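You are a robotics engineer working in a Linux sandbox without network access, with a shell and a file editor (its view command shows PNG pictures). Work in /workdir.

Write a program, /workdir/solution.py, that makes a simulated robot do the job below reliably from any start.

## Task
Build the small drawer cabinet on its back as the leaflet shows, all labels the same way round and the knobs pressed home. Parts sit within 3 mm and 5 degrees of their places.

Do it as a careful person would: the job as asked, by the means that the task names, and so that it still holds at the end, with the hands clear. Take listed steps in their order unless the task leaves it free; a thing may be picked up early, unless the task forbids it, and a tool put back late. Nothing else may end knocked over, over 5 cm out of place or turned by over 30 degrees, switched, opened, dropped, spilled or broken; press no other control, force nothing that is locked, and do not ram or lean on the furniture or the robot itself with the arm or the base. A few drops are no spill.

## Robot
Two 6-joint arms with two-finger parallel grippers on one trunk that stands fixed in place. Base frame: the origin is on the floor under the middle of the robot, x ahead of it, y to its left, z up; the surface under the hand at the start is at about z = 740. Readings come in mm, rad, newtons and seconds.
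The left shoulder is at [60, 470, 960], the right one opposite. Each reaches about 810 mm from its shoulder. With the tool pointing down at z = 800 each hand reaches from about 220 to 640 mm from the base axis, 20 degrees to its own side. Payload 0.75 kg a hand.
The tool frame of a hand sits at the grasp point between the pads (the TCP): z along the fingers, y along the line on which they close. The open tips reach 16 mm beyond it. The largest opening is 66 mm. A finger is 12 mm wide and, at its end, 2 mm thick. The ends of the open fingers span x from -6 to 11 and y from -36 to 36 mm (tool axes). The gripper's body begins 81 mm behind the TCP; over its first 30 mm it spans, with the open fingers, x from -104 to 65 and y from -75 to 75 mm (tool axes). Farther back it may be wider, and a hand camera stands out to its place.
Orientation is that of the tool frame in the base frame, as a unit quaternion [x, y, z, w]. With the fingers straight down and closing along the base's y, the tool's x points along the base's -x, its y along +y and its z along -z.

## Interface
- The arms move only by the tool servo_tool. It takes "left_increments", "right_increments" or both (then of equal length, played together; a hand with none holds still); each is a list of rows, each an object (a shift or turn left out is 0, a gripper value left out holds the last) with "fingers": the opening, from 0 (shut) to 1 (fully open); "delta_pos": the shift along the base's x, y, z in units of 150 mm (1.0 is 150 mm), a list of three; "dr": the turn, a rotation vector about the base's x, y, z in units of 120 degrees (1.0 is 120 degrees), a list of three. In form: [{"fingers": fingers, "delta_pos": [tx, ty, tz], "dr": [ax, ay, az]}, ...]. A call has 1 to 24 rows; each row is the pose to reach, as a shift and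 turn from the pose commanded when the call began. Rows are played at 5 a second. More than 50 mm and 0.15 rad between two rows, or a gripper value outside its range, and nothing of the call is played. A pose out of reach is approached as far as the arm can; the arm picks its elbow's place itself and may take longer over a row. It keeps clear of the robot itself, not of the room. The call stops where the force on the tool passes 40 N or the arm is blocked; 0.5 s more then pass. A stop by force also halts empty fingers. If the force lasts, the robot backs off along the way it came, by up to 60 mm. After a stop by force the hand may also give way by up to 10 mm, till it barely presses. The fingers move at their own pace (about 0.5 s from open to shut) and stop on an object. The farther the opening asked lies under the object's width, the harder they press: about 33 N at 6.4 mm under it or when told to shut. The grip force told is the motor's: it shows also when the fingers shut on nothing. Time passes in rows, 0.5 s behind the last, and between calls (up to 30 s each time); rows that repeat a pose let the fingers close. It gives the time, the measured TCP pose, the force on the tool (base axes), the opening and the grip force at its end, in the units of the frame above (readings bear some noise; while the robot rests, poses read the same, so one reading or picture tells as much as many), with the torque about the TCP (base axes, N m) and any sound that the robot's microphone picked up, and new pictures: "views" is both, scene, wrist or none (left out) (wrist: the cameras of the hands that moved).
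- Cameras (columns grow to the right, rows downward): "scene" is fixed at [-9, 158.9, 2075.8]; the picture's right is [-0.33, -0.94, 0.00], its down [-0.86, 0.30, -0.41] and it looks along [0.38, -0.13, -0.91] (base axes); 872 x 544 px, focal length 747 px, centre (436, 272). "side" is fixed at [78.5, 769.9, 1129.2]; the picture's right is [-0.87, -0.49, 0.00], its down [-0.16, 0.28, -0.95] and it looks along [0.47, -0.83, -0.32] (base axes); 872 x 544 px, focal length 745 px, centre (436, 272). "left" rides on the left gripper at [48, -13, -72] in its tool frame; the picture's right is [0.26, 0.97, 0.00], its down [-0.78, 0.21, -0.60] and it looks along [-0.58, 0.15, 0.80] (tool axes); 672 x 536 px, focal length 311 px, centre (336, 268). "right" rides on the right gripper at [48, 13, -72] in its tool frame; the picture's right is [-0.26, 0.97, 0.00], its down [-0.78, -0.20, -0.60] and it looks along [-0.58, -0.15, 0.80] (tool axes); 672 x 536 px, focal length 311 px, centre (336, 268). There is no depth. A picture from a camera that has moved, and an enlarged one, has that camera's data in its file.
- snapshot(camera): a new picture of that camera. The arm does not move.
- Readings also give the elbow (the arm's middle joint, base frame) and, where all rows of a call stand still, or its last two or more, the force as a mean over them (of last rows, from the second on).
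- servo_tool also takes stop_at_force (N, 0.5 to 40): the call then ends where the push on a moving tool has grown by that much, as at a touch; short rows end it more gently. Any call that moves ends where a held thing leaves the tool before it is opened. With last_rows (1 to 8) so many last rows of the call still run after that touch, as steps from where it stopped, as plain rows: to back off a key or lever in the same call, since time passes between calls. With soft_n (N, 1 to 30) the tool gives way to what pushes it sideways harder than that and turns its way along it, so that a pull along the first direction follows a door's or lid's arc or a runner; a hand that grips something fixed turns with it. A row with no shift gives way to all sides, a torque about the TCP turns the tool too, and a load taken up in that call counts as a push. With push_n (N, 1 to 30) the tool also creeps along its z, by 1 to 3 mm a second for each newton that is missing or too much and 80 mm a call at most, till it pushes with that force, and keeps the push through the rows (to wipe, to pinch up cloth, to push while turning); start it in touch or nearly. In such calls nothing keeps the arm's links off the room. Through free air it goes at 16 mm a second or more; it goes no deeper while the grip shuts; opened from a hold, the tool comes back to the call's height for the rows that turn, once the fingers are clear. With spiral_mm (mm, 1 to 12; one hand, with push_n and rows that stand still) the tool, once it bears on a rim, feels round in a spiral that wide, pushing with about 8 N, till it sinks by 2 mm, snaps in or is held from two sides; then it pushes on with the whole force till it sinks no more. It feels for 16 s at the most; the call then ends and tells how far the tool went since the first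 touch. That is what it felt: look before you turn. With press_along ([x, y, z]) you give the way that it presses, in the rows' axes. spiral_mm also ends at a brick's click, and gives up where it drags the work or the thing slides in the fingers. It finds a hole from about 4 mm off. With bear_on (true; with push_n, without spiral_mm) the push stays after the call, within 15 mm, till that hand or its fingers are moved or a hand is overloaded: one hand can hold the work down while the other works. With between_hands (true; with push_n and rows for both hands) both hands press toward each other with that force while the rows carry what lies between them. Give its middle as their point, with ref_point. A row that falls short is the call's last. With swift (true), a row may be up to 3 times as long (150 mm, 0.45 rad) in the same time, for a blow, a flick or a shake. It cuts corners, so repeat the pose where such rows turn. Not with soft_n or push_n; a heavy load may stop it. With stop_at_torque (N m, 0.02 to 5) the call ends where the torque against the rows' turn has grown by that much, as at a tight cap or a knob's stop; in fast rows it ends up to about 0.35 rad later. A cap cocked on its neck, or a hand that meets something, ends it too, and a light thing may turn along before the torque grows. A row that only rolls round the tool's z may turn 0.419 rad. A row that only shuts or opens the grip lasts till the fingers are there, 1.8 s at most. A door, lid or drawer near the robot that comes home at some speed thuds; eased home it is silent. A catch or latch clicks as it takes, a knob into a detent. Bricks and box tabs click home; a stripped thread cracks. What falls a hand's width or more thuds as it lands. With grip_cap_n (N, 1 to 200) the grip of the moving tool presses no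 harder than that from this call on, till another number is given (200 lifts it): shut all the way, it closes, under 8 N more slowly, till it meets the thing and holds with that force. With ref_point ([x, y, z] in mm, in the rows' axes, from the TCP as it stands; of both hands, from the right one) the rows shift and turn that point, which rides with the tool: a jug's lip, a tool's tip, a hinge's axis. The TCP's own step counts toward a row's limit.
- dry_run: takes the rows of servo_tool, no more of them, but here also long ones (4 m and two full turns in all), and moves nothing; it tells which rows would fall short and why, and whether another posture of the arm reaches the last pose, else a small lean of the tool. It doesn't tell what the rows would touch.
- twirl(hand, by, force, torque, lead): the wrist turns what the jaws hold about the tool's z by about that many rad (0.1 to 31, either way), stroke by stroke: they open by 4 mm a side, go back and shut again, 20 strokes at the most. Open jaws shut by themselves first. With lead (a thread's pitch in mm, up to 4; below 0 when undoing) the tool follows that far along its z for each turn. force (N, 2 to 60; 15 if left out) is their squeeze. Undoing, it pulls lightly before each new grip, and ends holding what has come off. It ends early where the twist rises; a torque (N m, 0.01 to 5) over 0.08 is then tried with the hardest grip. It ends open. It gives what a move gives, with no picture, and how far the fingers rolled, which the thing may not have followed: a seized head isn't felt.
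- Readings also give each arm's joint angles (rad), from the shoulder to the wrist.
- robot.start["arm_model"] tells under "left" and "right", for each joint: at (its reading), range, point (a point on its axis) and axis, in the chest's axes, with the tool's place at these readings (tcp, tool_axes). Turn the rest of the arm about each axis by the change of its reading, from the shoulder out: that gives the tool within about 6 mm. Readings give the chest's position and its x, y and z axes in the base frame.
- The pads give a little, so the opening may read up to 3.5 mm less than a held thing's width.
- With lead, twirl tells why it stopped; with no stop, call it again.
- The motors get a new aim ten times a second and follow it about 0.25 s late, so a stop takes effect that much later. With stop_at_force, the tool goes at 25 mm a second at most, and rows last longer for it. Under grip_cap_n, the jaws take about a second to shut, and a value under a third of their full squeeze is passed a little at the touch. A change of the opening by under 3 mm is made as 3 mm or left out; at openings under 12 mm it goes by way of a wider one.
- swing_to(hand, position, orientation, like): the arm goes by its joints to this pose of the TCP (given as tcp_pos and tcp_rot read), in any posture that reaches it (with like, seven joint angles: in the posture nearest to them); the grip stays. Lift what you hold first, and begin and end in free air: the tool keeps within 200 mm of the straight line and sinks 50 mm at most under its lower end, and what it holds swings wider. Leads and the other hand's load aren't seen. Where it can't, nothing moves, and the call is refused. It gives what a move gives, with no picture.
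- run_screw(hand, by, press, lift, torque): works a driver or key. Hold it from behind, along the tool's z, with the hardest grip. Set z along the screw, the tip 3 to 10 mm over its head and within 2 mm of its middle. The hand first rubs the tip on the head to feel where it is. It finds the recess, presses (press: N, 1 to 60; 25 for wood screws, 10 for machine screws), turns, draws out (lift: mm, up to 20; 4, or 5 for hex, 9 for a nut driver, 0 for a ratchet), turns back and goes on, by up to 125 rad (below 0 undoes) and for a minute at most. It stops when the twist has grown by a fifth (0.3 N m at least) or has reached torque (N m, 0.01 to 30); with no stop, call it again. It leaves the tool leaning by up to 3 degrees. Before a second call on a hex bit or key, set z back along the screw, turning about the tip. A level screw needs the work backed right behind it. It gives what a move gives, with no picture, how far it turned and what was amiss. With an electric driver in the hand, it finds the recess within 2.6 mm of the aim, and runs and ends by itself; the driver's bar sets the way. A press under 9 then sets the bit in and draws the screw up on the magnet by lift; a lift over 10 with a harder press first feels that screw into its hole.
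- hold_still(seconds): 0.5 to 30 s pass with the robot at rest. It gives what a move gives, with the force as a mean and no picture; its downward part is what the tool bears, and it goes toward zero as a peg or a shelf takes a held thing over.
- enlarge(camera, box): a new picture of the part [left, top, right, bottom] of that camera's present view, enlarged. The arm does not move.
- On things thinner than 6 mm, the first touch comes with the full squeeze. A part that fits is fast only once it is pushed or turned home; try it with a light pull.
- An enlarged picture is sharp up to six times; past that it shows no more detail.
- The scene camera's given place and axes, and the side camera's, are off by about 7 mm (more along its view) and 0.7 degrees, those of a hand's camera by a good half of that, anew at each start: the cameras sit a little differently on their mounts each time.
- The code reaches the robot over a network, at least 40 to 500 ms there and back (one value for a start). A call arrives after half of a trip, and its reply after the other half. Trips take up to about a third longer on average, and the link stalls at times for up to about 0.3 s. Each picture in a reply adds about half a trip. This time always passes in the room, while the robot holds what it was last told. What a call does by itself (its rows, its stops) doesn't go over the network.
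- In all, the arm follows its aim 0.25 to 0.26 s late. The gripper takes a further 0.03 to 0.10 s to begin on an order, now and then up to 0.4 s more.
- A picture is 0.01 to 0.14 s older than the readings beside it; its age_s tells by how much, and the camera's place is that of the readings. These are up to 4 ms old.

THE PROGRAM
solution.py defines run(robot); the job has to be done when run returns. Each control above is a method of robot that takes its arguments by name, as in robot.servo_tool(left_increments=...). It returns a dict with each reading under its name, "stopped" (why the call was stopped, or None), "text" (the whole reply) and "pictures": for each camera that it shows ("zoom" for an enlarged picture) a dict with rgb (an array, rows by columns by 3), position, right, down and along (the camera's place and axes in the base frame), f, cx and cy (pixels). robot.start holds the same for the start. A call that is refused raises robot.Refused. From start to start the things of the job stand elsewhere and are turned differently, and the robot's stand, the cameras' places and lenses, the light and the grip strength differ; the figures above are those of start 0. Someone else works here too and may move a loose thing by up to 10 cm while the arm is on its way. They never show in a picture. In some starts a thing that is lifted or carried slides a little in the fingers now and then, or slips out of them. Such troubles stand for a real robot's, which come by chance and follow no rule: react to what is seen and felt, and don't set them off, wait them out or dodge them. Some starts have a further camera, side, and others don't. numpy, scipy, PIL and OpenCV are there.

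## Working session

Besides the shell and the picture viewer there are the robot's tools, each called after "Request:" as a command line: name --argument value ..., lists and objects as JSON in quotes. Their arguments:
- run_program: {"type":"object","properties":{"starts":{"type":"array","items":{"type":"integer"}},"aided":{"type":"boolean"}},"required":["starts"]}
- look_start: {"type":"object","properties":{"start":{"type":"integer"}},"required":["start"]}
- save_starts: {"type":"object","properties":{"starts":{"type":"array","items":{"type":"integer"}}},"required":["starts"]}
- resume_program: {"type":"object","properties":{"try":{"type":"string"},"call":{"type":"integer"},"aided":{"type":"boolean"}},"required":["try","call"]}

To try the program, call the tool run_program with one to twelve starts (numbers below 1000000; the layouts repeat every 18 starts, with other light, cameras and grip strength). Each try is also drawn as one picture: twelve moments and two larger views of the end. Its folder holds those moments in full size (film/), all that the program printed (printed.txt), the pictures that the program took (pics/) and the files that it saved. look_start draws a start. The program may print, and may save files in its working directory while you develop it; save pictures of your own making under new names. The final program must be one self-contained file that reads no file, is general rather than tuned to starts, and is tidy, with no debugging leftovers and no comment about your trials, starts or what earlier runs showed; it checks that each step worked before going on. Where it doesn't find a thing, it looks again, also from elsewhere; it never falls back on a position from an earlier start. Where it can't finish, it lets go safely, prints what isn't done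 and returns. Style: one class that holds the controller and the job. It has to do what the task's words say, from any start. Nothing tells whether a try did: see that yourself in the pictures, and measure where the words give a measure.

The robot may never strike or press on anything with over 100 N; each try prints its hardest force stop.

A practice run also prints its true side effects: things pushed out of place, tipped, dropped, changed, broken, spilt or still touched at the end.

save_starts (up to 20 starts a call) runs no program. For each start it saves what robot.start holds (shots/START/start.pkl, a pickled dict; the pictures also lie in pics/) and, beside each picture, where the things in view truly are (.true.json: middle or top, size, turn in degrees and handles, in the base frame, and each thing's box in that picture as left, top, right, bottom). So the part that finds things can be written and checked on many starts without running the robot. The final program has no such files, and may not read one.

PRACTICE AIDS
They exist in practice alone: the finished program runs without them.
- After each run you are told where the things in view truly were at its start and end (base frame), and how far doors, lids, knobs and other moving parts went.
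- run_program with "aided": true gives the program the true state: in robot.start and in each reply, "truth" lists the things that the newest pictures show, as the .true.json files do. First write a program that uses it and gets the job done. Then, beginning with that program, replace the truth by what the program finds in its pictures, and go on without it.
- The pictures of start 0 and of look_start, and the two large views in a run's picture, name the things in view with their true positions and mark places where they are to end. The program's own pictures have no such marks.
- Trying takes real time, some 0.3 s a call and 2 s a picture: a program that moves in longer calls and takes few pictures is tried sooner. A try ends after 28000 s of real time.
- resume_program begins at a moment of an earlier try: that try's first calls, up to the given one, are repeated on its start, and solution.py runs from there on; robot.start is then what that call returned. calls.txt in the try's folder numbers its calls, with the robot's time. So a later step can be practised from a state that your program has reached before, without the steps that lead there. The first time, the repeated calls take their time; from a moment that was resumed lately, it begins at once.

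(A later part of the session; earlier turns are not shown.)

```bash
cd /workdir && cat p/g_job.py
```

```text
    # ------------------------------------------------------------------------ the survey

    def survey(self):
        """Finds everything on the table. What was not looked at stays out of bounds."""
        rack_views, views = [], []
        self.things = [self.board]
        for y in 230, 160, 300, 230:
            self.look_round(self.left, [(470, y)] * 3, rack_views, (100, 150, 90))
            if self.find_rack(rack_views[-4:]):
                break
        else:
            raise Setback("the rack of panels is not to be found")
        self.look_round(self.right, TRAY_SIDE, views)
        for spots in [(600, -150), (600, -50), (600, 50)], [(680, -100), (680, 0), (680, 100)], []:
            leaflet = self.find_leaflet(self.album + rack_views + views)
            if leaflet.match > 0.7 and leaflet.shown > 300:
                self.add_thing("leaflet", LEAFLET, leaflet.local)
                self.unexplored = self.unexplored[:1]
                break
            self.look_round(self.right, spots, views)
        self.find_drawers(views)
        tray = self.find_tray(self.album + views)
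        if tray.match < 0.6:
            raise Setback("the tray is not to be found")
        self.tray = self.add_thing("tray", TRAY, tray.local)
        self.table_edge = self.find_table_edge(self.album + views)
        self.find_knobs(views)
        self.unexplored, self.album = boxes((at(self.rack.local)[0] + 130, 1000, 200, 900, TABLE, TABLE + 125)), []
        return True

    def loose(self, *kinds):
        return [t for t in self.things if t.shape.kind in kinds and t.parent is None]

    def forget(self, things):
        self.things = [t for t in self.things if not any(t is gone for gone in things)]

    def find_drawers(self, views):
        """Finds the drawers that are not in the cabinet, adding views where these leave doubt."""
        self.forget(self.loose("drawer"))
        for colour, shape, _, _ in sorted(DRAWERS, key=lambda row: ("blue", "red", "green", "yellow", "wide").index(row[0])):
            if self.named(colour + " drawer"):
                continue
            for spots in (), WHOLE_TABLE[:3], WHOLE_TABLE[3:], None:
                trial = self.find_drawer(shape, colour, views)
                if trial and trial.match > 0.75 and trial.score > 150 and trial.lead > 30:
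                    self.add_thing(colour + " drawer", shape, trial.local)
                    break
                if spots is None:
                    print(f"The {colour} drawer is not to be found.")
                    break
                self.look_round(self.right, ([apply(trial.local, 44 * Z)[0, :2]] * 2 if trial else []) + list(spots), views)

    def find_knobs(self, views):
        """Finds the knobs that are not in the cabinet. One that seems to lie about gets a look from near."""
        self.forget(self.loose("knob"))
        for T in self.find_standing_knobs(views):
            self.add_thing("knob", KNOB, T)
        missing = len(HOLES) - sum(t.shape is KNOB for t in self.things)
        for T in self.find_lying_knobs(views)[:missing + 3] if missing > 0 else []:
            missing -= self.examine_knob(T)
            if not missing:
                break

    def survey_loose(self):
        """Looks anew for the drawers and knobs, which may have been moved or have fallen onto the cabinet."""
        kept, self.unexplored = self.unexplored, boxes((180, 1000, -900, 900, TABLE, TABLE + 125))
        spots = TRAY_SIDE
        if not self.unfilled(CARCASS):
            self.unexplored = np.concatenate([self.unexplored, self.board.local @ OVER_CABINET])
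            spots = [at(self.board.local)[:2]] * 3 + TRAY_SIDE
        try:
            views, before = self.look_round(self.right, spots, []), self.tray.local
            self.fit(views, [self.tray], [(self.tray, freedom(5, 0.02, 0.5, 0.001))], WIDE)
            self.tray.local = self.tray.local if self.tray.match > 0.6 else before
            self.find_drawers(views)
            self.find_knobs(views)
        finally:
            self.unexplored = kept

    def find_panel(self, grip):
        """Looks for a panel where it was last known, in its place, and where it was taken from."""
        thing, home = grip.thing, self.board.local @ grip.place.ways[grip.way].home
        nearest_first = sorted([home, grip.origin], key=lambda T: norm(at(T) - at(thing.local)))
        last = thing.local
        for T in nearest_first:
            thing.local = T
            top = corners(thing.shape, T, (1, 1, 1.3))[1::2]
            views = self.views_of(self.left, top, 3, elevations=(40, 55, 70), distances=(250, 300), share=0.7)[0]
            guesses = [last] * bool(norm(at(T) - at(last)) < 40) + list(shift(z=np.array([0, 15, 35])) @ T)
            self.best_fit(views, thing, [(guess, freedom(5, 0.04), WIDE) for guess in guesses], 0.85)
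            if thing.match > 0.7:
                return
        thing.local = last
        raise Setback(f"the {thing.name} is not to be found")

    # ------------------------------------------------------------------------ making room

    def free_spots(self, thing, rests, reserved):
        """Poses in which the thing can rest on the table or on the tray, clear of everything else."""
        x, y, angle = grid(np.arange(self.table_edge + 25, 660, 20), np.arange(-555, 0, 15), range(0, 360, 30))
        poses = (flat(x, y, self.floor(np.c_[x, y, 0 * x]), angle)[:, None] @ rests).reshape(-1, 4, 4)
        hulls = poses @ thing.shape.hull
        rims, bearing = apply(grown(hulls, 8), CUBE), apply(grown(hulls, 12), CUBE * 0.6)
        level = (self.floor(bearing.reshape(-1, 3)).reshape(-1, 8) > TABLE).all(1)
        level |= gap(hulls[:, None], self.tray.local @ TRAY.hull) > 15
        others = np.concatenate([ROBOT_BODY, WALL, self.obstacles(skip=[thing, self.tray])[len(self.room):], reserved])
        room = gap(hulls[:, None], others)
        usable = level & (room > (22 if np.ptp(rims[0, :, 2]) > 80 else 10)) & (rims[..., 0].min(1) > self.table_edge + 5)
        return poses[usable], (norm(at(poses)[:, :2] - (430, -300)) / 400 - room / 60)[usable]

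    def set_down(self, arm, T):
        self.bring(arm, shift(z=10) @ T)
        self.carry(arm, shift(z=-0.5) @ T, stride=2, free=False)
        self.let_go(arm)

    def resting_ways(self, thing):
        """Ways for a drawer or knob to rest, best first, each with the grips that take it on from there."""
        if thing.shape is KNOB:
            return [(KNOB_LYING, LYING_KNOB_GRIPS)]
        place = next(cell for cell in CELLS if cell.name == thing.name)
        tools = self.site @ np.array([way.poses for way in place.ways])[:, None] @ place.grips.holds[:, None]
        costs = np.where(self.ease_along(self.right, self.angles(self.right, tools)).max(0) > 0.25, place.grips.cost, np.inf)
        front, wall, *_ = drawer_carrying_grips(thing.shape)
        on_side = shift(z=23.5) @ turn(X, 90) @ shift(z=-44)
        on_end = shift(z=thing.shape.size[0] / 2) @ turn(Y, np.array([90, -90])) @ shift(z=-44)
        slanted = [chosen(grips, abs(grips.holds[:, 2, 2] + 0.7) < 0.1) for grips in (wall, front)]
        return [(np.eye(4), chosen(place.grips, costs < costs.min() + 0.25)), (on_side, slanted[0]),
                (on_end, slanted[1]), (on_side, chosen(wall, wall.cost < 0.15))]

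    def plan_laying(self, thing, reserved=NO_BOXES):
        """A grip for moving a drawer or knob to a free spot from which it can be taken on to its place, or None."""
        families = knob_carrying_grips(thing.local) if thing.shape is KNOB else drawer_carrying_grips(thing.shape)
        options = [(arm, grips) for arm in self.arms for grips in families if self.access(arm, thing, grips)[0].max() > 0]
        for rests, next_grips in self.resting_ways(thing) if options else []:
            spots, costs = self.free_spots(thing, rests, reserved)
            if not len(spots) or not len(next_grips.holds):
                continue
            ease, room = np.concatenate([self.access(self.right, thing, next_grips, some, self.loose("drawer"), self.site @ CABINET)
                                         for some in np.array_split(spots, len(spots) // 300 + 1)], 1)
            prospect = np.where(ease > 0.15, 2 * np.minimum(ease, 0.6) + 0.1 * room - next_grips.cost, -np.inf).max(1)
            good = prospect > -np.inf
            spots, costs = spots[good], (costs - prospect + 0.3 * self.random.random(len(costs)))[good]
            # A knob that was propped up is let go as it was, and drops flat.
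            propped = inv(KNOB_LYING) @ knob_resting(min(tilt(thing.local), 120)) if thing.shape is KNOB else np.eye(4)
            ways = shift(z=np.array([25, 0])) @ spots[:, None] @ propped
            plan = self.best_of(self.plan_grip(arm, thing, grips, ways, costs) for arm, grips in options)
            if plan:
                plan.spot, plan.release = spots[plan.way], ways[plan.way, 1]
                return plan
        return None

    def lay_anew(self, plan):
        self.take(plan)
        self.lift_clear(plan.arm, 40)
        if plan.thing.shape is not KNOB:
            self.fit_held([self.shoot(plan.arm)], plan.thing)
        self.set_down(plan.arm, plan.release)
        self.follow(plan.thing, plan.spot)

    def follow(self, thing, T):
        """Notes that a thing was moved to this pose. A knob rolls, so it is looked at again."""
        thing.local = T
        if thing.shape is KNOB:
            self.forget([thing])
            if not self.examine_knob(T):
                raise Setback("the knob has rolled away")

    def nudge(self, knob):
        """Pushes a knob that no grip gets round into the open, with shut fingertips. Tells whether there is a way."""
        hull, arm, others = knob.local @ KNOB.hull, self.right, self.obstacles(skip=[knob])
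        way, height, side, lean, roll = grid(range(0, 360, 30), (5, 13.6), range(0, 360, 60), (0, 20, 40), range(0, 360, 90))
        frames = flat(*apply(knob.local, 17 * Z)[0, :2], TABLE + height, way)
        behind = apply(inv(frames), corners(KNOB, knob.local))[..., 0].min(1)[:, None]
        tools = turn(Z, side) @ turn(Y, lean) @ turn(Z, roll) @ turn(X, 180) @ shift(-3, 0, -TIP)
        paths = frames[:, None] @ shift(behind + (-12, -12, 0, 16, 10), 0, np.array([35, 0, 0, 0, 35])) @ tools[:, None]
        moves = pose(place=frames[:, None, :3, 0] * np.array([0, 4, 18])[:, None])
        now, soon, last = (gap(move[:, None] @ hull, others[len(self.room):], 15.0) for move in np.moveaxis(moves, 1, 0))
        qs = self.angles(arm, paths)
        ease, hands = self.ease_along(arm, qs), self.arm_boxes(arm, qs, 0)
        usable = (ease > 0) & (soon > now - 0.5) & (last > now + 5) & (at(moves[:, 2] @ hull)[:, 0] > self.table_edge + 25)
        usable[usable] = ((gap(hands[usable].reshape(usable.sum(), -1, 4, 4), others, 4.0) > 1.5)
                          & (gap(hands[usable, 1], hull, 4.0) > 1.5)) if usable.any() else []
        if not usable.any():
            return False
        k = np.where(usable, last + 10 * np.minimum(ease, 0.5) - lean / 10 - height / 5, -np.inf).argmax()
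        arm.fingers = 0
        self.travel(arm, qs[k, 0])
        self.settle(arm, paths[k, 0])
        self.glide(arm, paths[k, 1], stride=4, free=False)
        self.glide(arm, *paths[k, 2:4], stride=1, free=False)
        self.glide(arm, paths[k, 4], stride=4, free=False)
        arm.fingers = FULL_OPENING
        self.follow(knob, moves[k, 2] @ knob.local)
        return True

    def fixtures(self):
        return np.concatenate([ROBOT_BODY] + [t.local @ t.shape.hull for t in self.loose("rack", "tray", "leaflet")])

    def drag_way(self, site):
        """Poses along which the board slides to the site without meeting anything fixed, or None."""
        start = self.board.local @ turn(Z, 180 * (site[:3, 0] @ self.board.local[:3, 0] < 0))
        needed = min(gap(start @ BOARD.hull[None], self.fixtures())[0] - 1, 8)
        for attempt in range(300):
            via = between(start, site, self.random.uniform(0.2, 0.8))
            via = via @ flat(*self.random.normal(size=2) * min(attempt, 60), 0, self.random.normal() * min(attempt / 3, 25))
            way = np.concatenate([between(start, via, np.arange(6) / 6), between(via, site, np.arange(7) / 6)])
            if gap(way[:, None] @ BOARD.hull, self.fixtures()).min() >= needed and at(way)[:, 0].min() > self.table_edge + 55:
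                return way @ inv(start) @ self.board.local
        return None

    def choose_site(self):
        """Where on the table the left arm reaches all of the carcass best, and the right arm all the cells."""
        x, y, angle = grid(np.arange(max(self.table_edge + 68, 310), 440, 12), range(-130, 80, 8), range(0, 360, 10))
        sites = np.concatenate([self.board.local @ turn(Z, np.array([0, 180])), flat(x, y, TABLE, angle)])
        overhang = self.table_edge - corners(BOARD, sites)[..., 0].min(1)
        usable = (gap(sites[:, None] @ BOARD.hull, self.fixtures()) > 13) & (overhang < 66)
        sites, merits = sites[usable], []
        for arm, places in (self.left, CARCASS), (self.right, CELLS):
            for place in places:
                some, start = place.grips.few, 1
                if arm is self.left:
                    gone = self.loose("side") if place.shape is not SIDE else ()
                    start = np.max([self.access(arm, t, place.grips, gone=gone)[0][some] for t in self.candidates(place)], 0)
                tools = np.array([way.poses[[0, 5, -2]] for way in place.ways])[:, None] @ place.grips.holds[some, None]
                ease = np.minimum(start, [self.ease_along(arm, self.angles(arm, site @ tools)) for site in sites])
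                merits.append((2 * np.minimum(ease, 0.6) + 3 * np.minimum(ease, 0.1) - place.grips.cost[some]).max((1, 2)))
        turned = abs(wrap(heading(sites[:, :3, 0]) - heading(self.board.local[:3, 0]), 180))
        merit = (np.min(merits, 0) + np.mean(merits, 0) - turned / 300 - np.maximum(overhang[usable], 0) / 150
                 + 0.15 * sites[:, 0, 1])
        return next((site for site in sites[np.argsort(-merit)[:40]] if self.drag_way(site) is not None), self.board.local)

    def locate_board(self):
        points = apply(self.board.local @ shift(z=1 if len(self.cabinet()) == 1 else 90), BOARD.points[::8])
        for arm in [arm for arm in (self.right, self.left) if not arm.held] * 2:
            view = self.look(arm, points, elevations=(60, 75, 88), distances=(260, 320), share=0.6,
                             cost=lambda qs, cameras: 0.3 * abs(qs - arm.q).sum(1) + self.random.random(len(qs)))
            last = flat(*at(self.board.local)[:2], TABLE, heading(self.board.local[:3, 0]))
            for T in [last] + self.search_board(view) if view else []:
                self.board.local = T @ turn(Z, 180 * (T[:3, 0] @ last[:3, 0] < 0))
                try:
                    return self.find_cabinet(view)
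                except Setback:
                    self.board.local = last
        raise Setback("the board is not to be found")

    def drag_board(self, way):
        """Pinches the board's rim beside a groove and slides it along the way, or as much of it as one grip allows."""
        for count, grips in product((13, 9, 6, 4), BOARD_GRIPS):
            plan = self.best_of(self.plan_grip(arm, self.board, grips, [way[:count]]) for arm in self.arms)
            if plan:
                break
        else:
            raise Setback("no way to take hold of the board")
        arm = plan.arm
        self.take(plan)
        height = shift(z=at(self.world(self.board))[2] - TABLE)
        self.carry(arm, *height @ way[1:count], stride=4, free=False)
        for _ in range(2):
            lag = (at(way[count - 1]) - at(self.world(self.board))) * (1, 1, 0)
            self.glide(arm, pose(place=np.clip(lag, -15, 15)) @ self.tool_at(arm, arm.aim), stride=3, free=False)
        self.glide(arm, arm.tool.local, free=False)
        self.let_go(arm)
        arm.fingers = FULL_OPENING
        self.locate_board()

    def place_board(self):
        """Takes one step toward having the board at its site. Tells whether it is there."""
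        if self.site is None:
            self.site = self.choose_site()
        if self.site[:3, 0] @ self.board.local[:3, 0] < 0:
            self.board.local = self.board.local @ turn(Z, 180)
        there = norm(corners(BOARD, self.site) - corners(BOARD, self.board.local)).max() < 13
        way = self.board.local[None] if there else self.drag_way(self.site)
        if way is None:
            self.site = None
            raise Setback("no way to slide the board")
        swept = (way[:, None] @ BOARD.hull)[:, 0]
        in_the_way = [t for t in self.loose("drawer", "knob") if not (t.shape is KNOB and tilt(t.local) < 8)
                      and gap(t.local @ t.shape.hull[None], swept)[0] < (3 if there else 10)]
        plan = next(filter(None, (self.plan_laying(thing, swept) for thing in in_the_way)), None)
        if plan:
            self.lay_anew(plan)
        elif not there:
            self.drag_board(way)
            if in_the_way:
                self.survey_loose()
        return there and not plan

    # ------------------------------------------------------------------------ the job

    def unfilled(self, places):
        return [place for place in places if not any(place is done for done in self.done)]

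    def candidates(self, place):
        return [t for t in self.loose(place.shape.kind) if t.name == place.name]

    def plan_mounting(self, place):
        ways = self.board.local @ np.array([way.poses for way in place.ways])
        plans = []
        for thing in self.candidates(place):
            grips = LYING_KNOB_GRIPS if thing.shape is KNOB and tilt(thing.local) > 8 else place.grips
            plans += [self.plan_grip(arm, thing, grips, ways, place.costs) for arm in self.arms]
        plan = self.best_of(plans)
        if plan:
            plan.place = place
        return plan

    def adopt(self, place):
        """Secures a part that has dropped into this place by itself. Tells whether there is one."""
        for thing, way in product(self.candidates(place) if place is not self.botched else [], place.ways):
            local = inv(self.board.local) @ thing.local
            miss = abs(corners(thing.shape, local) - corners(thing.shape, way.home)).max(0)
            if (miss < (8, 8, 25)).all():
                self.attach(thing, self.board)
                thing.place, thing.home, self.snapped = place, local if thing.shape is KNOB else way.home, False
                self.secure(self.left if self.unfilled(CARCASS) else self.right, thing, at_hand=False)
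                return True
        return False

    def mount_one(self, places):
        """Takes one step toward filling these places. Tells whether all are filled."""
        places = self.unfilled(places)
        if not places:
            return True
        plan = next((arm.grip for arm in self.arms if arm.held), None)
        if plan is None and any(map(self.adopt, places)):
            return False
        if plan is None:
            # A panel with little choice gets the first pick from the rack; a drawer that is easy makes room.
            plans = [plan for plan in map(self.plan_mounting, places[:1] if places[0].shape is KNOB else places) if plan]
            plan = (max if places[0].shape.kind == "drawer" else min)(plans, key=lambda plan: plan.merit, default=None)
            if places[0].shape.kind in ("drawer", "knob") and (plan is None or plan.ease < 0.2 and not self.moves[plan.thing.name]):
                things = [t for place in places for t in self.candidates(place) if t.shape is not KNOB or tilt(t.local) > 8]
                detour = next(filter(None, map(self.plan_laying, sorted(things, key=lambda t: self.moves[t.name]))), None)
                if detour and self.moves[detour.thing.name] < 8:
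                    self.moves[detour.thing.name] += 1
                    self.lay_anew(detour)
                    return False
                if plan is None and any(self.nudge(t) for t in things if t.shape is KNOB):
                    return False
            if plan is None:
                raise Setback(f"no {places[0].name} can be taken up")
            self.take(plan)
            self.lift_clear(plan.arm, 60)
        self.insert(plan.arm, plan.place, plan.way)
        return False

    def check_cabinet(self):
        """Looks whether all panels and drawers still sit in their places, and presses down any that have come up."""
        arm, parts = self.left if self.unfilled(CELLS) else self.right, self.cabinet()[1:]
        arm.fingers = FULL_OPENING
        views, _ = self.views_of(arm, corners(BOARD, self.board.local @ shift(z=90))[1::2], 3,
                                 elevations=(45, 60, 75), distances=(230, 280), share=0.7)
        for thing in parts:
            if self.misplacement(views, thing) > 3 and not self.press_down(arm, thing, at_hand=False):
                print(f"The {thing.name} does not seem to sit in its place.")
            thing.local = thing.home
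        return True

    def free_hand(self, arm, keep):
        """Gets a hand into free air. It may keep a part that it is to mount and still holds well; others it puts back."""
        if not arm.in_step:
            self.resync(arm)
        low = self.clearance(arm, arm.q[None])[0] < 20
        if arm.held and (arm.opening < 1.5 or arm.held is self.board):
            self.let_go(arm)
            self.lift(arm, 50)
        elif arm.held:
            self.lift_clear(arm, 30 * low, stride=4, free=False)
            if not (keep and self.grips_it(arm) and hasattr(arm.grip, "place")):
                self.set_down(arm, arm.grip.origin)
        elif low:
            self.set_fingers(arm, max(arm.opening, arm.grip.opening if arm.grip else 0))
            self.draw_back(arm, free=False)
        arm.fingers = 0 if arm.held else FULL_OPENING

    def recover(self, setbacks):
        """Frees the hands, and looks anew at whatever may have moved. After some setbacks a drawer or knob is gripped anew."""
        for arm in self.arms:
            self.free_hand(arm, keep=bool(self.unfilled(CARCASS)) or setbacks % 2)
        if self.table_edge is None:
            return
        for thing in self.things:
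            if thing.parent is self.board and self.unfilled([thing.place]):
                self.attach(thing, None)
        self.locate_board()
        grip = self.last_grip
        if any(arm.held for arm in self.arms):
            return
        if grip and grip.thing.shape.kind not in ("board", "drawer", "knob") and grip.thing.parent is None:
            self.find_panel(grip)
        else:
            self.survey_loose()

    def persist(self, step, *arguments):
        """Repeats a step until it tells that it is through; after a setback it looks again and goes on."""
        setbacks, troubled, done = 0, False, len(self.done)
        for _ in range(60):
            try:
                if troubled:
                    self.recover(setbacks)
                troubled = False
                if step(*arguments):
                    return
            except (Setback, self.robot.Refused) as setback:
                print(f"Setback: {setback}.")
                setbacks, troubled, done = 1 + setbacks * (done == len(self.done)), True, len(self.done)
                if setbacks > 5:
                    raise Setback("too many setbacks in a row")
        raise Setback("the work does not get on")

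    def build(self):
        try:
            for step in self.calibrate, self.survey, self.place_board:
                self.persist(step)
            for places in CARCASS[:2], CARCASS[2:4], CARCASS[4:5], CARCASS[5:6], CARCASS[6:], CELLS, HOLES:
                self.persist(self.mount_one, places)
            self.persist(self.check_cabinet)
        except Setback as setback:
            print(f"Stopped: {setback}.")
            print("Not mounted:", ", ".join(place.name for place in self.unfilled(CARCASS + CELLS + HOLES)) or "nothing")
        for arm in self.arms:
            try:
                self.free_hand(arm, keep=False)
                self.park(arm)
            except (Setback, self.robot.Refused) as setback:
                print(f"In clearing the hands, {setback}.")
```

```bash
cd /workdir && cat p/c_arm.py p/z_run.py; cat mk.sh
```

```text
class CabinetBuilder:
    """The controller of both arms, and the job."""

    def __init__(self, robot):
        self.robot = robot
        self.random = np.random.default_rng(0)
        self.left, self.right = self.arms = [self.make_arm(name) for name in ("left", "right")]
        self.things = []
        self.room = np.concatenate([ROBOT_BODY, WALL, boxes((180, 1000, -900, 900, 700, TABLE))])
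        self.unexplored = boxes((180, 1000, -900, 900, TABLE, TABLE + 125), (580, 1000, -900, 900, TABLE, 1100))
        self.board = self.rack = self.tray = self.table_edge = self.site = self.last_grip = self.botched = None
        self.done, self.moves, self.snapped = [], Counter(), False
        self.sightings, self.album = [], []
        self.read(robot.start)
        for arm in self.arms:
            picture = robot.start["pictures"][arm.name]
            arm.aim, arm.sent = arm.q, self.order(arm, arm.q)
            arm.mount = arm.told_mount = inv(arm.tool.local) @ self.camera_pose(picture)
            arm.lens, arm.frame = self.lens(picture), np.array(picture["rgb"].shape[1::-1])

    # ------------------------------------------------------------------------ frames

    @staticmethod
    def node(local, parent=None, **more):
        return Record(local=local, parent=parent, **more)

    def world(self, node, view=None):
        """The node's pose in the base frame: now, or with the hands where they were in a view."""
        if node.parent is not None:
            return self.world(node.parent, view) @ node.local
        hand = next((arm.name for arm in self.arms if arm.tool is node), None)
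        return view.hands[hand] if view and hand else node.local

    def attach(self, node, parent):
        T = self.world(node)
        node.local, node.parent = T if parent is None else inv(self.world(parent)) @ T, parent

    def rides_on(self, node, carrier):
        return node is not None and (node is carrier or self.rides_on(node.parent, carrier))

    def add_thing(self, name, shape, T):
        self.things.append(self.node(T, name=name, shape=shape))
        return self.things[-1]

    def named(self, name):
        return next((t for t in self.things if t.name == name), None)

    # ------------------------------------------------------------------------ kinematics
    # Joint angles q are the true ones: the motors' readings plus the calibrated offsets.

    def make_arm(self, name):
        model, chest = self.robot.start["arm_model"][name], np.array(self.robot.start["chest position"])
        angles, axes, points, limits = (np.array(model[k], float)[JOINTS] for k in ("at", "axis", "point", "range"))
        arm = Record(name=name, axes=axes / norm(axes)[:, None], points=points + chest, limits=limits,
                     offsets=np.zeros(6), base=np.eye(4), tool=self.node(np.eye(4)), held=None, grip=None,
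                     sag=np.zeros(6), slack=np.zeros(6), in_step=False, fingers=FULL_OPENING, tips_sighting=None)
        links = self.links(arm, -angles)
        # With all angles at zero the arm stands straight up, every axis along one of the base's.
        arm.zero = links[5] @ pose(np.transpose(model["tool_axes"]), model["tcp"] + chest)
        arm.axes = np.round([L[:3, :3] @ a for L, a in zip(links, arm.axes)])
        arm.points = np.array([apply(L, p)[0] for L, p in zip(links, arm.points)])
        arm.points[:, 1], arm.points[3:, 0] = arm.points[0, 1], arm.points[2, 0]
        arm.zero = pose(np.round(arm.zero[:3, :3]), (*arm.points[5, :2], arm.zero[2, 3]))
        arm.shoulder = arm.points[1]
        arm.limbs = pose(place=arm.shoulder) @ boxes((-35, 45, -45, 45, 80, 320), (25, 95, -40, 40, 270, 610))
        return arm

    @staticmethod
    def links(arm, q):
        T, links = np.eye(4), []
        for k in range(6):
            axes = spin(q[..., k, None] * arm.axes[k])
            T = T @ pose(axes, arm.points[k] - axes @ arm.points[k])
            links.append(T)
        return links

    def forward(self, arm, q):
        return self.links(arm, q)[5] @ arm.zero

    def inverse(self, arm, T):
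        """The angles for a pose, elbow up and wrist bent down."""
        motion = T @ inv(arm.zero)
        upper, fore = arm.points[2] - arm.shoulder, arm.points[4] - arm.points[2]
        wrist = apply(motion, arm.points[4])[..., 0, :] - arm.shoulder
        a, b, lean = norm(upper), norm(fore), np.arctan2(upper[0], upper[2])
        bend = np.arccos(np.clip((norm(wrist) ** 2 - a * a - b * b) / (2 * a * b), -1, 1))
        q = np.zeros(T.shape[:-2] + (6,))
        q[..., 0] = arm.axes[0, 2] * np.arctan2(wrist[..., 1], wrist[..., 0])
        q[..., 1] = (np.arctan2(norm(wrist[..., :2]), wrist[..., 2]) - lean
                     - np.arctan2(b * np.sin(bend), a + b * np.cos(bend)))
        q[..., 2] = bend + lean - np.arctan2(fore[0], fore[2])
        basis = np.column_stack([arm.axes[3], arm.axes[4], np.cross(arm.axes[3], arm.axes[4])])
        M = basis.T @ (inv(self.links(arm, q)[2]) @ motion)[..., :3, :3] @ basis
        q[..., 3] = np.arctan2(M[..., 1, 0], -M[..., 2, 0])
        q[..., 4] = np.arctan2(np.hypot(M[..., 1, 0], M[..., 2, 0]), M[..., 0, 0])
        q[..., 5] = np.arctan2(M[..., 0, 1], M[..., 0, 2]) * np.sign(arm.axes[3] @ arm.axes[5])
        return q

    def angles(self, arm, T):
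        return self.inverse(arm, inv(arm.base) @ T)

    def tool_at(self, arm, q):
        return arm.base @ self.forward(arm, q)

    @staticmethod
    def ease(arm, q):
        """Above 0 where the arm can take up these angles; 1 where it has plenty of room."""
        q = q - arm.offsets
        low, high = arm.limits[:, 0] + 0.07, arm.limits[:, 1] - 0.07
        low[[0, 2, 3, 4]], high[[0, 2, 3]] = (-1.0, 0.52, -2.0, 0.2), (1.9, 2.6, 2.0)
        return np.minimum((np.minimum(q - low, high - q) / (0.3, 0.3, 0.5, 0.3, 0.3, 0.3)).min(-1), 1)

    def ease_along(self, arm, qs):
        """The least ease along each list of angles; none where a joint would have to wrap round."""
        return np.where(abs(np.diff(qs, axis=-2)).max((-1, -2)) < 2, self.ease(arm, qs).min(-1), -1)

    def other(self, arm):
        return self.left if arm is self.right else self.right

    # ------------------------------------------------------------------------ keeping clear

    @staticmethod
    def hand_boxes(opening):
        finger = FINGER + np.array([0, 0, 1, 1, 0, 0]) * opening / 2
        return np.concatenate([boxes(*finger, *finger * (1, 1, -1, -1, 1, 1)), PALM])

    def arm_boxes(self, arm, q, opening=None, load=None):
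        links = self.links(arm, q)
        hand = self.hand_boxes(arm.opening if opening is None else opening)
        hand = hand if load is None else np.concatenate([hand, load])
        limbs = np.stack([links[1] @ arm.limbs[0], links[3] @ arm.limbs[1]], -3)
        return arm.base @ np.concatenate([(links[5] @ arm.zero)[..., None, :, :] @ hand, limbs], -3)

    def obstacles(self, arm=None, skip=()):
        some = [self.room, self.unexplored]
        some += [self.world(t) @ t.shape.hull for t in self.things
                 if not any(t is s for s in skip) and not (arm and t is arm.held)]
        if arm:
            some.append(self.arm_boxes(self.other(arm), self.other(arm).q))
        return np.concatenate(some)

    @staticmethod
    def load(arm):
        return arm.held.local @ arm.held.shape.hull if arm.held else None

    def clearance(self, arm, qs):
        return gap(self.arm_boxes(arm, qs, load=self.load(arm)), self.obstacles(arm))

    # ------------------------------------------------------------------------ moving

    def read(self, reply):
        self.snapped |= "snap" in (reply.get("heard") or "")
        for arm in self.arms:
            told = pose(Rotation.from_quat(reply[arm.name + "_tcp_rot"]).as_matrix(), reply[arm.name + "_tcp_pos"])
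            arm.q = self.inverse(arm, told) + arm.offsets
            arm.tool.local = self.tool_at(arm, arm.q)
            arm.opening = reply[arm.name + "_opening"]
        return reply

    def order(self, arm, q):
        """What to tell the motors so that they come to these angles, against sag and friction."""
        wrist = apply(self.links(arm, q)[2], arm.points[4])[0] - arm.shoulder
        load = np.array([1, norm(wrist[:2])])
        return q - arm.offsets + arm.sag + load @ SAG + load @ FRICTION * arm.slack

    def resync(self, arm):
        """Rows count from the commanded pose, which a stop changes; a swing sets it anew."""
        sent = self.order(arm, arm.q)
        T = self.forward(arm, sent)
        try:
            self.read(self.robot.swing_to(hand=arm.name, position=at(T).tolist(),
                                          orientation=Rotation.from_matrix(T[:3, :3]).as_quat().tolist(),
                                          like=np.insert(sent, 2, 0).tolist()))
        except self.robot.Refused:
            return
        arm.sent, arm.aim, arm.in_step = sent, arm.q, True

    def play(self, arm, path, fingers=None, limit=45.0, **options):
        """Runs through these joint angles, leading each joint by its sag and friction, in rows of limited length."""
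        rows = [arm.sent]
        for q in path:
            arm.slack = np.clip(arm.slack + (q - arm.aim) / 0.001, -1, 1)
            arm.aim = q
            sent = self.order(arm, q)
            step = untwist(inv(self.forward(arm, rows[-1])) @ self.forward(arm, sent))
            count = int(max(norm(step[:3]) / limit, norm(step[3:]) / 0.135)) + 1
            rows += list(np.linspace(rows[-1], sent, count + 1)[1:])
        rows = rows[1:]
        if fingers is not None:
            arm.fingers = float(np.clip(fingers, 0, FULL_OPENING))
        for chunk in np.array_split(np.array(rows), -(-len(rows) // 24)):
            origin, poses = self.forward(arm, arm.sent), self.forward(arm, chunk)
            shifts, turns = (at(poses) - at(origin)) / 150, unspin(poses[:, :3, :3] @ origin[:3, :3].T) / np.radians(120)
            increments = [dict(delta_pos=s.tolist(), dr=t.tolist(), fingers=arm.fingers / FULL_OPENING)
                          for s, t in zip(shifts, turns)]
            reply = self.read(self.robot.servo_tool(**{arm.name + "_increments": increments}, **options))
            arm.sent = chunk[-1]
            if reply["stopped"]:
                arm.sent, arm.aim, arm.slack, arm.in_step = arm.q - arm.offsets, arm.q, np.zeros(6), False
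                raise Setback(f"the {arm.name} arm was stopped: {reply['stopped']}")
        return reply

    def learn_sag(self, arm):
        """In free air, what the joints lag by beyond the model is further sag."""
        arm.sag = np.clip(arm.sag + 0.6 * (arm.sent - self.order(arm, arm.q)), -0.02, 0.02)
        arm.aim = arm.q

    def joint_steps(self, arm, stations, stride=32.0):
        path = []
        for a, b in zip(stations, stations[1:]):
            poses = self.forward(arm, np.linspace(a, b, 13))
            steps = untwist(inv(poses[:-1]) @ poses[1:])
            count = int(12 * max(norm(steps[:, :3]).max() / stride, norm(steps[:, 3:]).max() * 280 / stride)) + 1
            path += list(np.linspace(a, b, count + 1)[1:])

    def raised(self, arm, q, height):
        T = self.tool_at(arm, q)
        inward = (arm.shoulder - at(T)) * (1, 1, 0)
        options = self.angles(arm, pose(place=height * (Z + np.outer((0.2, 0.6, 1.2), inward / norm(inward)))) @ T)
        return next((o for o in options if self.ease(arm, o) > 0), q)

    def route(self, arm, goal):
        """A clear way through joint space, or None."""
        ends = self.clearance(arm, np.array([arm.q, goal]))
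        for attempt in range(60 if ends[1] > 0 else 0):
            height = (0, 25, 60, 110, 170)[attempt % 5]
            stations = [arm.q, self.raised(arm, arm.q, height), self.raised(arm, goal, height), goal]
            if attempt >= 5:
                via = (stations[1] + stations[2]) / 2 + self.random.normal(size=6) * (0.3, 0.25, 0.3, 0.2, 0.2, 0.5)
                if self.ease(arm, via) <= 0:
                    continue
                stations.insert(2, via)
            stations = stations if height else stations[:1] + stations[2:-2] + stations[-1:]
            dense = self.joint_steps(arm, stations, 12.0)
            # Little room at either end is put up with only near that end.
            rows = np.maximum(np.arange(len(dense)) - 6, 0)
            need = np.minimum(np.where(rows, max(ends[0], 2) + rows, ends[0]), ends[1] + rows[::-1])
            need = np.minimum(need - 2, 18 if attempt < 40 else 10)
            if (self.clearance(arm, dense) >= need).all():
                return self.joint_steps(arm, stations)
        return None

    def travel(self, arm, goal, path=None):
        """Goes to these joint angles through free air."""
        if not arm.in_step:
            self.resync(arm)
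        if path is None:
            self.make_way(arm, goal[None], 40)
            path = self.route(arm, goal)
        if path is None and not self.other(arm).held and self.park(self.other(arm)):
            path = self.route(arm, goal)
        if path is None:
            raise Setback(f"no clear way for the {arm.name} arm")
        path = list(path)
        if arm.held and len(path) > 2:
            path = [(2 * arm.q + path[0]) / 3] + path[:-1] + [(path[-2] + 2 * goal) / 3, goal]
        self.play(arm, path + [goal] * 2)
        self.learn_sag(arm)

    def rest_angles(self, arm):
        return self.angles(arm, flat(300, arm.shoulder[1] * 0.85, 1010, 0) @ turn(Y, 180))

    def park(self, arm):
        """Takes the arm to its own side, high above the table. Tells whether it had to move."""
        if not arm.in_step:
            self.resync(arm)
        goal = self.rest_angles(arm)
        path = self.route(arm, goal) if abs(goal - arm.q).max() > 0.1 else None
        if path is not None:
            self.play(arm, path)
        return path is not None

    def make_way(self, arm, qs, distance):
        """Parks the other arm if it is empty and nearer than this to where the arm is going."""
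        other = self.other(arm)
        if not other.held and gap(self.arm_boxes(arm, qs, load=self.load(arm)), self.arm_boxes(other, other.q)).min() < distance:
            self.park(other)

    def glide(self, arm, *stations, stride=8.0, free=True, **options):
        """Moves the tool along straight lines through these poses. In touch with something, give free=False."""
        poses = [self.tool_at(arm, arm.aim)]
        for T in stations:
            step = untwist(inv(poses[-1]) @ T)
            count = int(max(norm(step[:3]), 120 * norm(step[3:])) / stride) + 1
            poses += list(between(poses[-1], T, np.arange(1, count + 1) / count))
        path = self.angles(arm, np.array(poses[1:] + poses[-1:]))
        if self.ease(arm, path).min() < min(self.ease(arm, np.array([arm.q, arm.aim])).min() - 0.05, -0.15):
            raise Setback(f"out of the {arm.name} arm's reach")
        self.make_way(arm, path, 15)
        reply = self.play(arm, path, limit=1.3 * max(stride, 2), **options)
        if free:
            self.learn_sag(arm)
        return reply

    def loaded(self, arm, poses, points, forces):
        """What to aim at so that the soft arm, held at these poses, presses with these forces at these points."""
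        q = self.angles(arm, poses)
        torques = [(L[..., :3, :3] @ axis * np.cross(points - apply(L, point)[..., 0, :], forces)).sum(-1)
                   for L, axis, point in zip(arm.base @ np.array(self.links(arm, q)), arm.axes, arm.points)]
        return self.tool_at(arm, q + np.stack(torques, -1) / STIFFNESS)

    def settle(self, arm, T, points=np.zeros((1, 3)), tolerance=0.8, height=1.5):
        """In free air, corrects the tool's pose until these points of its frame are where T puts them."""
        for k in range(6):
            error = apply(arm.tool.local, points) - apply(T, points)
            if norm(error[:, :2]).max() < tolerance + 0.1 * k and abs(error[:, 2]).max() < height:
                return
            if k > 1 and norm(error).max() > 3 + height:
                arm.sag = np.zeros(6)
                raise Setback(f"something is in the {arm.name} hand's way")
            self.glide(arm, T)

    def set_fingers(self, arm, opening, **options):
        return self.play(arm, [arm.aim] * 3, fingers=opening, **options)


def run(robot):
    CabinetBuilder(robot).build()
#!/bin/bash
# mk.sh [experiment file] [resume checkpoint]: builds lib.py (offline) and solution.py
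cd /workdir
cat p/[a-y]_*.py devkit.py > lib.py
if [ -z "$1" ]; then cat p/[a-z]_*.py > solution.py; else cat lib.py "$1" > solution.py; fi
if [ -n "$2" ]; then echo "RESUME = '/workdir/$2'" >> solution.py; python -c "
from lib import *
print('resume at call', Dev.restore('$2')._n)"; fi
python -m py_compile solution.py
```

```bash
cd /workdir && cat devkit.py && ls t x | head -150
```

```text
# ============================================================================ DEV ONLY
import pickle, time, os, traceback, glob
np.set_printoptions(precision=2, suppress=True, linewidth=200)
LOGFILE = None
def note(*a):
    if LOGFILE:
        with open(LOGFILE, 'a') as f: print(*a, file=f)
    else: print(*a, flush=True)
class Spy:
    def __init__(s, robot, n=0):
        s.r, s.start, s.Refused, s.n, s.log, s.truth, s.clock = robot, robot.start, robot.Refused, n, [], {}, 0
        s.note(robot.start)
    def note(s, r):
        s.clock = r.get('clock', s.clock)
        if r.get('truth'): s.truth = r['truth']
    def __getattr__(s, name):
        def call(**kw):
            try: r = getattr(s.r, name)(**kw)
            except s.Refused as e: note(f'[{s.n}] REFUSED', name, str(e)[:200]); s.log.append(dict(n=s.n, name=name, refused=str(e), pics={})); raise
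            s.n += 1; s.note(r)
            s.log.append(dict(n=s.n, name=name, r={k: v for k, v in r.items() if k not in ('pictures', 'arm_model')},
                              pics={c: {k: v for k, v in p.items() if k != 'rgb'} for c, p in r.get('pictures', {}).items()}))
            if r.get('stopped'): note(f'[{s.n}] STOPPED', r['stopped'])
            for line in r['text'].split('\n'):
                if line.strip() and line.split(':')[0] not in r and 'picture' not in line and 'truth' not in line and not r.get('stopped'): note(f'[{s.n}] text:', line[:200])
            return r
        return call
def strip(v):
    d = dict(vars(v)); d.pop('smooth', None); d['rgb'] = cv2.imencode('.png', d['rgb'])[1]; d['local'] = d['local'] if d['parent'] is None else d['parent'].local @ d['local']; d['parent'] = None; return d
def unstrip(d):
    v = Record(**d); v.rgb = cv2.imdecode(d['rgb'], 1); v.smooth = cv2.GaussianBlur(v.rgb.astype(np.float32), (0, 0), 0.7); return v
def montage(name, ims, nc=2, sc=1.0):
    ims = [cv2.resize(i, None, fx=sc, fy=sc, interpolation=cv2.INTER_AREA) if sc != 1 else i for i in ims]
    h = max(i.shape[0] for i in ims); w = max(i.shape[1] for i in ims); W = np.zeros((h * ((len(ims) + nc - 1) // nc), w * nc, 3), np.uint8)
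    for k, i in enumerate(ims): W[(k // nc) * h:(k // nc) * h + i.shape[0], (k % nc) * w:(k % nc) * w + i.shape[1]] = i
    cv2.imwrite(name, W[..., ::-1])
SHAPES = {k: v for k, v in list(globals().items()) if isinstance(v, Record) and hasattr(v, 'hull')}
class Pk(pickle.Pickler):
    def persistent_id(s, o):
        for k, v in SHAPES.items():
            if o is v: return ('shape', k)
        for k, v in enumerate(PLACES):
            if o is v: return ('place', k)
    def reducer_override(s, o):
        return NotImplemented
class Upk(pickle.Unpickler):
    def persistent_load(s, p): return (SHAPES if p[0] == 'shape' else PLACES)[p[1]]
import builtins
def print(*a, **k):
    builtins.print(*a, **k)
    if LOGFILE and 'file' not in k: note('!!', *a)
class Dev(CabinetBuilder):
    def say(s, *a): note(f'[{s.robot.n} t={s.robot.clock:.0f}]', *a)
    def play(s, arm, path, *a, **k):
        q0=arm.q; r=CabinetBuilder.play(s, arm, path, *a, **k)
        if s.robot.log: s.robot.log[-1]['m']=dict(arm=arm.name,sent=arm.sent,read=arm.q-arm.offsets,q0=q0-arm.offsets,slack=arm.slack,aim=arm.aim-arm.offsets,held=bool(arm.held))
        return r
    def checkpoint(s, name, **extra):
        d = {k: v for k, v in vars(s).items() if k != 'robot'}; d['_n'] = s.robot.n; d['_x'] = extra; d['_truth'] = s.robot.truth
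        with open(f'ck_{name}.pkl', 'wb') as f: Pk(f).dump(d)
    @classmethod
    def restore(cls, path, robot=None):
        s = cls.__new__(cls); s.__dict__.update(Upk(open(path, 'rb')).load())
        s.robot = Spy(robot, s._n) if robot else Record(n=0, clock=0, Refused=KeyError)
        if not (abs(s.room - WALL).max((1, 2)) < 1).any(): s.room = np.concatenate([s.room, WALL])
        s.moves = getattr(s, "moves", Counter()); s.botched = getattr(s, "botched", None); s.last_grip = getattr(s, "last_grip", None)
        for t in s.things:
            if t.parent is s.board and not hasattr(t, 'place'): t.place = s.done[0]
        return s
    def draw(s, view, things=None, scale=1, screens=False):
        im = cv2.resize(view.rgb, None, fx=scale, fy=scale, interpolation=cv2.INTER_CUBIC)
        things = s.things if things is None else things
        solid = np.concatenate([s.world(t, view) @ t.shape.solid for t in list(s.things) + list(things)] + [view.screens])
        for t in things:
            e = s.edge_samples(view, t, solid, 3)
            if e:
                ok = (abs(e.place[:, 3]) < 1.3) & (e.weight[:, 3] > 0)
                for p, o in zip(s.project(view.lens, s.world(view), e.points), ok):
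                    cv2.circle(im, tuple(int(((c + .5) * scale - .5) * 16) for c in p), 14, (255, 0, 255) if o else (0, 255, 255), -1, cv2.LINE_AA, 4)
        if screens:
            for box in apply(inv(s.world(view)) @ view.screens, CUBE):
                if box[:, 2].min() > 3:
                    p = box @ view.lens.T; cv2.polylines(im, [cv2.convexHull((p[:, :2] / p[:, 2:] * scale).astype(np.int32))], True, (255, 128, 0), 1)
        return im
D6 = np.array([1, 1, 1, 57.3, 57.3, 57.3])
def six(A, B): return (untwist(inv(A) @ B) * D6).round(1)
class Full(Dev):
    """The job with a log line for each step and a checkpoint before each."""
    HOOK = None
    def ck(s, name):
        if not s.HOOK: s.checkpoint(f'{s.robot.n:04d}'); s.say('CK', name)
    def calibrate(s):
        if hasattr(s.right, 'table_hue'): return True
        Dev.calibrate(s); s.say('calibrated', len(s.sightings), [a.tips_sighting is not None for a in s.arms], at(s.board.local).round(), heading(s.board.local[:3, 0]).round()); s.ck('cal'); return True
    def survey(s):
        if s.table_edge is None: Dev.survey(s); s.tell()
        return True
    def survey_loose(s): Dev.survey_loose(s); s.tell()
    def tell(s): s.say('loose:', *[f"{t.name[:3]}({t.local[0,3]:.0f},{t.local[1,3]:.0f},{t.local[2,2]:.1f})" for t in s.loose('drawer', 'knob')])
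    def place_board(s):
        if s.done: return True
        s.ck('board'); r = Dev.place_board(s); s.say('board', r, at(s.board.local).round(), heading(s.board.local[:3, 0]).round(), 'site', at(s.site).round(), heading(s.site[:3, 0]).round()); return r
    def mount_one(s, places):
        if not all(any(p is q for q in s.done) for p in places) and not any(a.held for a in s.arms): s.ck(f'{len(s.done)} done')
        return Dev.mount_one(s, places)
    def take(s, g):
        T = s.world(g.thing); s.say('take', g.thing.name, g.arm.name, f'merit {g.merit:.1f} lean {np.degrees(np.arccos(np.clip(-(T @ g.take)[2, 2], -1, 1))):.0f}', at(T).round(), 'for', at(g.place.ways[g.way].home).round() if hasattr(g, 'place') else '-')
        try: Dev.take(s, g)
        finally: s.say('  taken: open', g.arm.opening, 'moved', six(T, s.world(g.thing)))
    def refit(s, view, t):
        T = t.local; r = Dev.refit(s, view, t); s.say('  refit', t.shape.kind, r, round(t.match, 2), six(T, t.local)); return r
    def examine_knob(s, T):
        r = Dev.examine_knob(s, T); k = s.things[-1]; s.say('  knob?', at(T).round(), r, *([at(k.local).round(), 'tilt', tilt(k.local).round(), 'heading', heading(k.local[:3, 2]).round()] if r else [])); return r
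    def set_down(s, arm, T): s.say('set down', at(T).round(), T[:3, 2]); Dev.set_down(s, arm, T)
    def watch(s, arm, *a):
        b, t = s.board.local, arm.held.local; r = Dev.watch(s, arm, *a)
        s.say('  watch: board', six(b, s.board.local), 'held', six(t, arm.held.local), round(arm.held.match, 2), arm.held.shown); return r
    def lead_in(s, arm, place, way, board):
        r = Dev.lead_in(s, arm, place, way, board); s.say('  lead_in', r, six(board @ way.home, s.world(arm.held))); return r
    def latch_in(s, arm, way, board):
        r = Dev.latch_in(s, arm, way, board); s.say('  latch_in', r, six(board @ way.home, s.world(arm.held))); return r
    def misplacement(s, views, t):
        r = Dev.misplacement(s, views, t); s.say('  misplaced', round(r, 1), round(t.match, 2), t.shown, six(t.home, t.local)); return r
    def press_home(s, knob):
        r = Dev.press_home(s, knob); s.say('  press', s.snapped); return r
    def recover(s, n): s.ck('RECOVER'); Dev.recover(s, n)
    def find_panel(s, g):
        try: Dev.find_panel(s, g)
        finally: s.say('  find_panel', round(g.thing.match, 2), at(g.thing.local).round(), tilt(g.thing.local).round())
    def poise(s, spot, k):
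        b = s.board.local; arm, T = Dev.poise(s, spot, k); s.say('  pressing', at(T).round(), arm.name, 'lean', (180 - tilt(T)).round(), 'board', six(b, s.board.local)); return arm, T
    def check_cabinet(s): s.ck('check'); return Dev.check_cabinet(s)
PLACES = CARCASS + CELLS + HOLES
class Replay:
    """Plays the replies of an earlier try back."""
    class Refused(Exception): pass
    def __init__(s, folder, n):
        log = pickle.load(open(folder + '/log.pkl', 'rb')); files = sorted(glob.glob(folder + '/pics/*.png'), key=lambda f: int(os.path.basename(f).split('_')[0]))
        for e in log[::-1]:
            for c in list(e['pics'])[::-1]: e['pics'][c]['file'] = files.pop()
        s.log, s.start = [e for e in log if e['n'] > n or e['n'] == n and 'refused' in e], {}
    def __getattr__(s, name):
        def call(**kw):
            if not s.log: raise EOFError
            e = s.log.pop(0); assert e['name'] == name, (e['n'], e['name'], name)
            if 'refused' in e: raise s.Refused(e['refused'])
            return dict(e['r'], pictures={c: dict(p, rgb=cv2.imread(p['file'])[..., ::-1].copy()) for c, p in e['pics'].items()})
        return call
def replay(folder, n, cls=None):
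    d = (cls or Full).restore(f'{folder}/ck_{n:04d}.pkl', Replay(folder, n)); d.HOOK = True; return d
def views_from(folder, d, a, b, name=None):
    """The views of calls a..b of a try, with d's calibration."""
    out, last, keep = [], None, d.robot
    for e in Replay(folder, 0).log:
        if 'refused' in e: continue
        if 'left_tcp_pos' in e['r']: last = e['r']
        for c, p in e['pics'].items():
            if a <= e['n'] <= b:
                d.read(last); pic = dict(p, rgb=cv2.imread(p['file'])[..., ::-1].copy())
                arm = min(d.arms, key=lambda x: norm(at(x.tool.local) - p['position']))
                d.robot = Record(snapshot=lambda camera: dict(pictures={camera: pic})); v = d.shoot(arm); v.n = e['n']
                if name in (None, arm.name): out.append(v)
    d.robot = keep
    return out
def run(robot):
    global LOGFILE
    LOGFILE = 'log.txt'
    d = Full.restore(RESUME, robot) if RESUME else Full(Spy(robot))
    try: experiment(d)
    except Exception: traceback.print_exc(limit=-3); d.say('FAILED'); d.checkpoint('fail')
    print('done', len(d.done), 'of 17; calls', d.robot.n, 'cpu', round(time.process_time()))
    pickle.dump(d.robot.log, open('log.pkl', 'wb'))
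RESUME = None
t:
all1.py
b1.py
b2.py
b3.py
cal.py
ck_yel.pkl
d11.py
d19.py
d20.py
d26.py
d26b.py
dg10.py
dg2.py
dg3.py
diag.py
dr0.py
dr1.py
dr2.py
dr3.py
dr4.py
dr5.py
e40.py
e41.py
e42.py
e43.py
e44.py
e45.py
e46.py
e47.py
e48.py
e49.py
ed.py
ed30.py
ed31.py
fix6.py
fr.py
fr2.py
fr3.py
g1.py
g2.py
g3.py
g4.py
g5.py
g6.py
g7.py
g8.py
k10.py
k11.py
k12.py
k2.py
k20.py
k21.py
k22.py
k23.py
k24.py
k3.py
k4.py
k5.py
k6.py
k8.py
k9.py
kn0.py
kn1.py
kset.py
kviews.pkl
lag.py
leaf.py
lg.py
lk.py
log.py
mkck.py
o1.txt
ortho.py
plan1.py
pr.py
r1.py
r2.py
r3.py
r4.py
r5.py
r6.py
rack.py
reach.py
s10.py
s11.py
sim.py
simA.txt
simB.txt
simall.sh
site0.pkl
site1.pkl
site10.pkl
site11.pkl
site12.pkl
site13.pkl
site14.pkl
site15.pkl
site16.pkl
site17.pkl
site2.pkl
site4.pkl
site5.pkl
site6.pkl
site7.pkl
site8.pkl
site9.pkl
st.py
stiff.py
stray.py
stray2.py
things0.pkl
things1.pkl
things10.pkl
things12.pkl
things13.pkl
things14.pkl
things15.pkl
things17.pkl
things2.pkl
things4.pkl
things6.pkl
things8.pkl
tips.pkl
tips.py
tips2.py
tips3.py
tips4.py
tipsv.pkl
v8.pkl
w1.py
w10
w8
yv.pkl

x:
cal.py
e1.py
e10.py
e11.py
e12.py
e13.py
e14.py
e15.py
e16.py
e17.py
e18.py
e19.py
e2.py
e20.py
```

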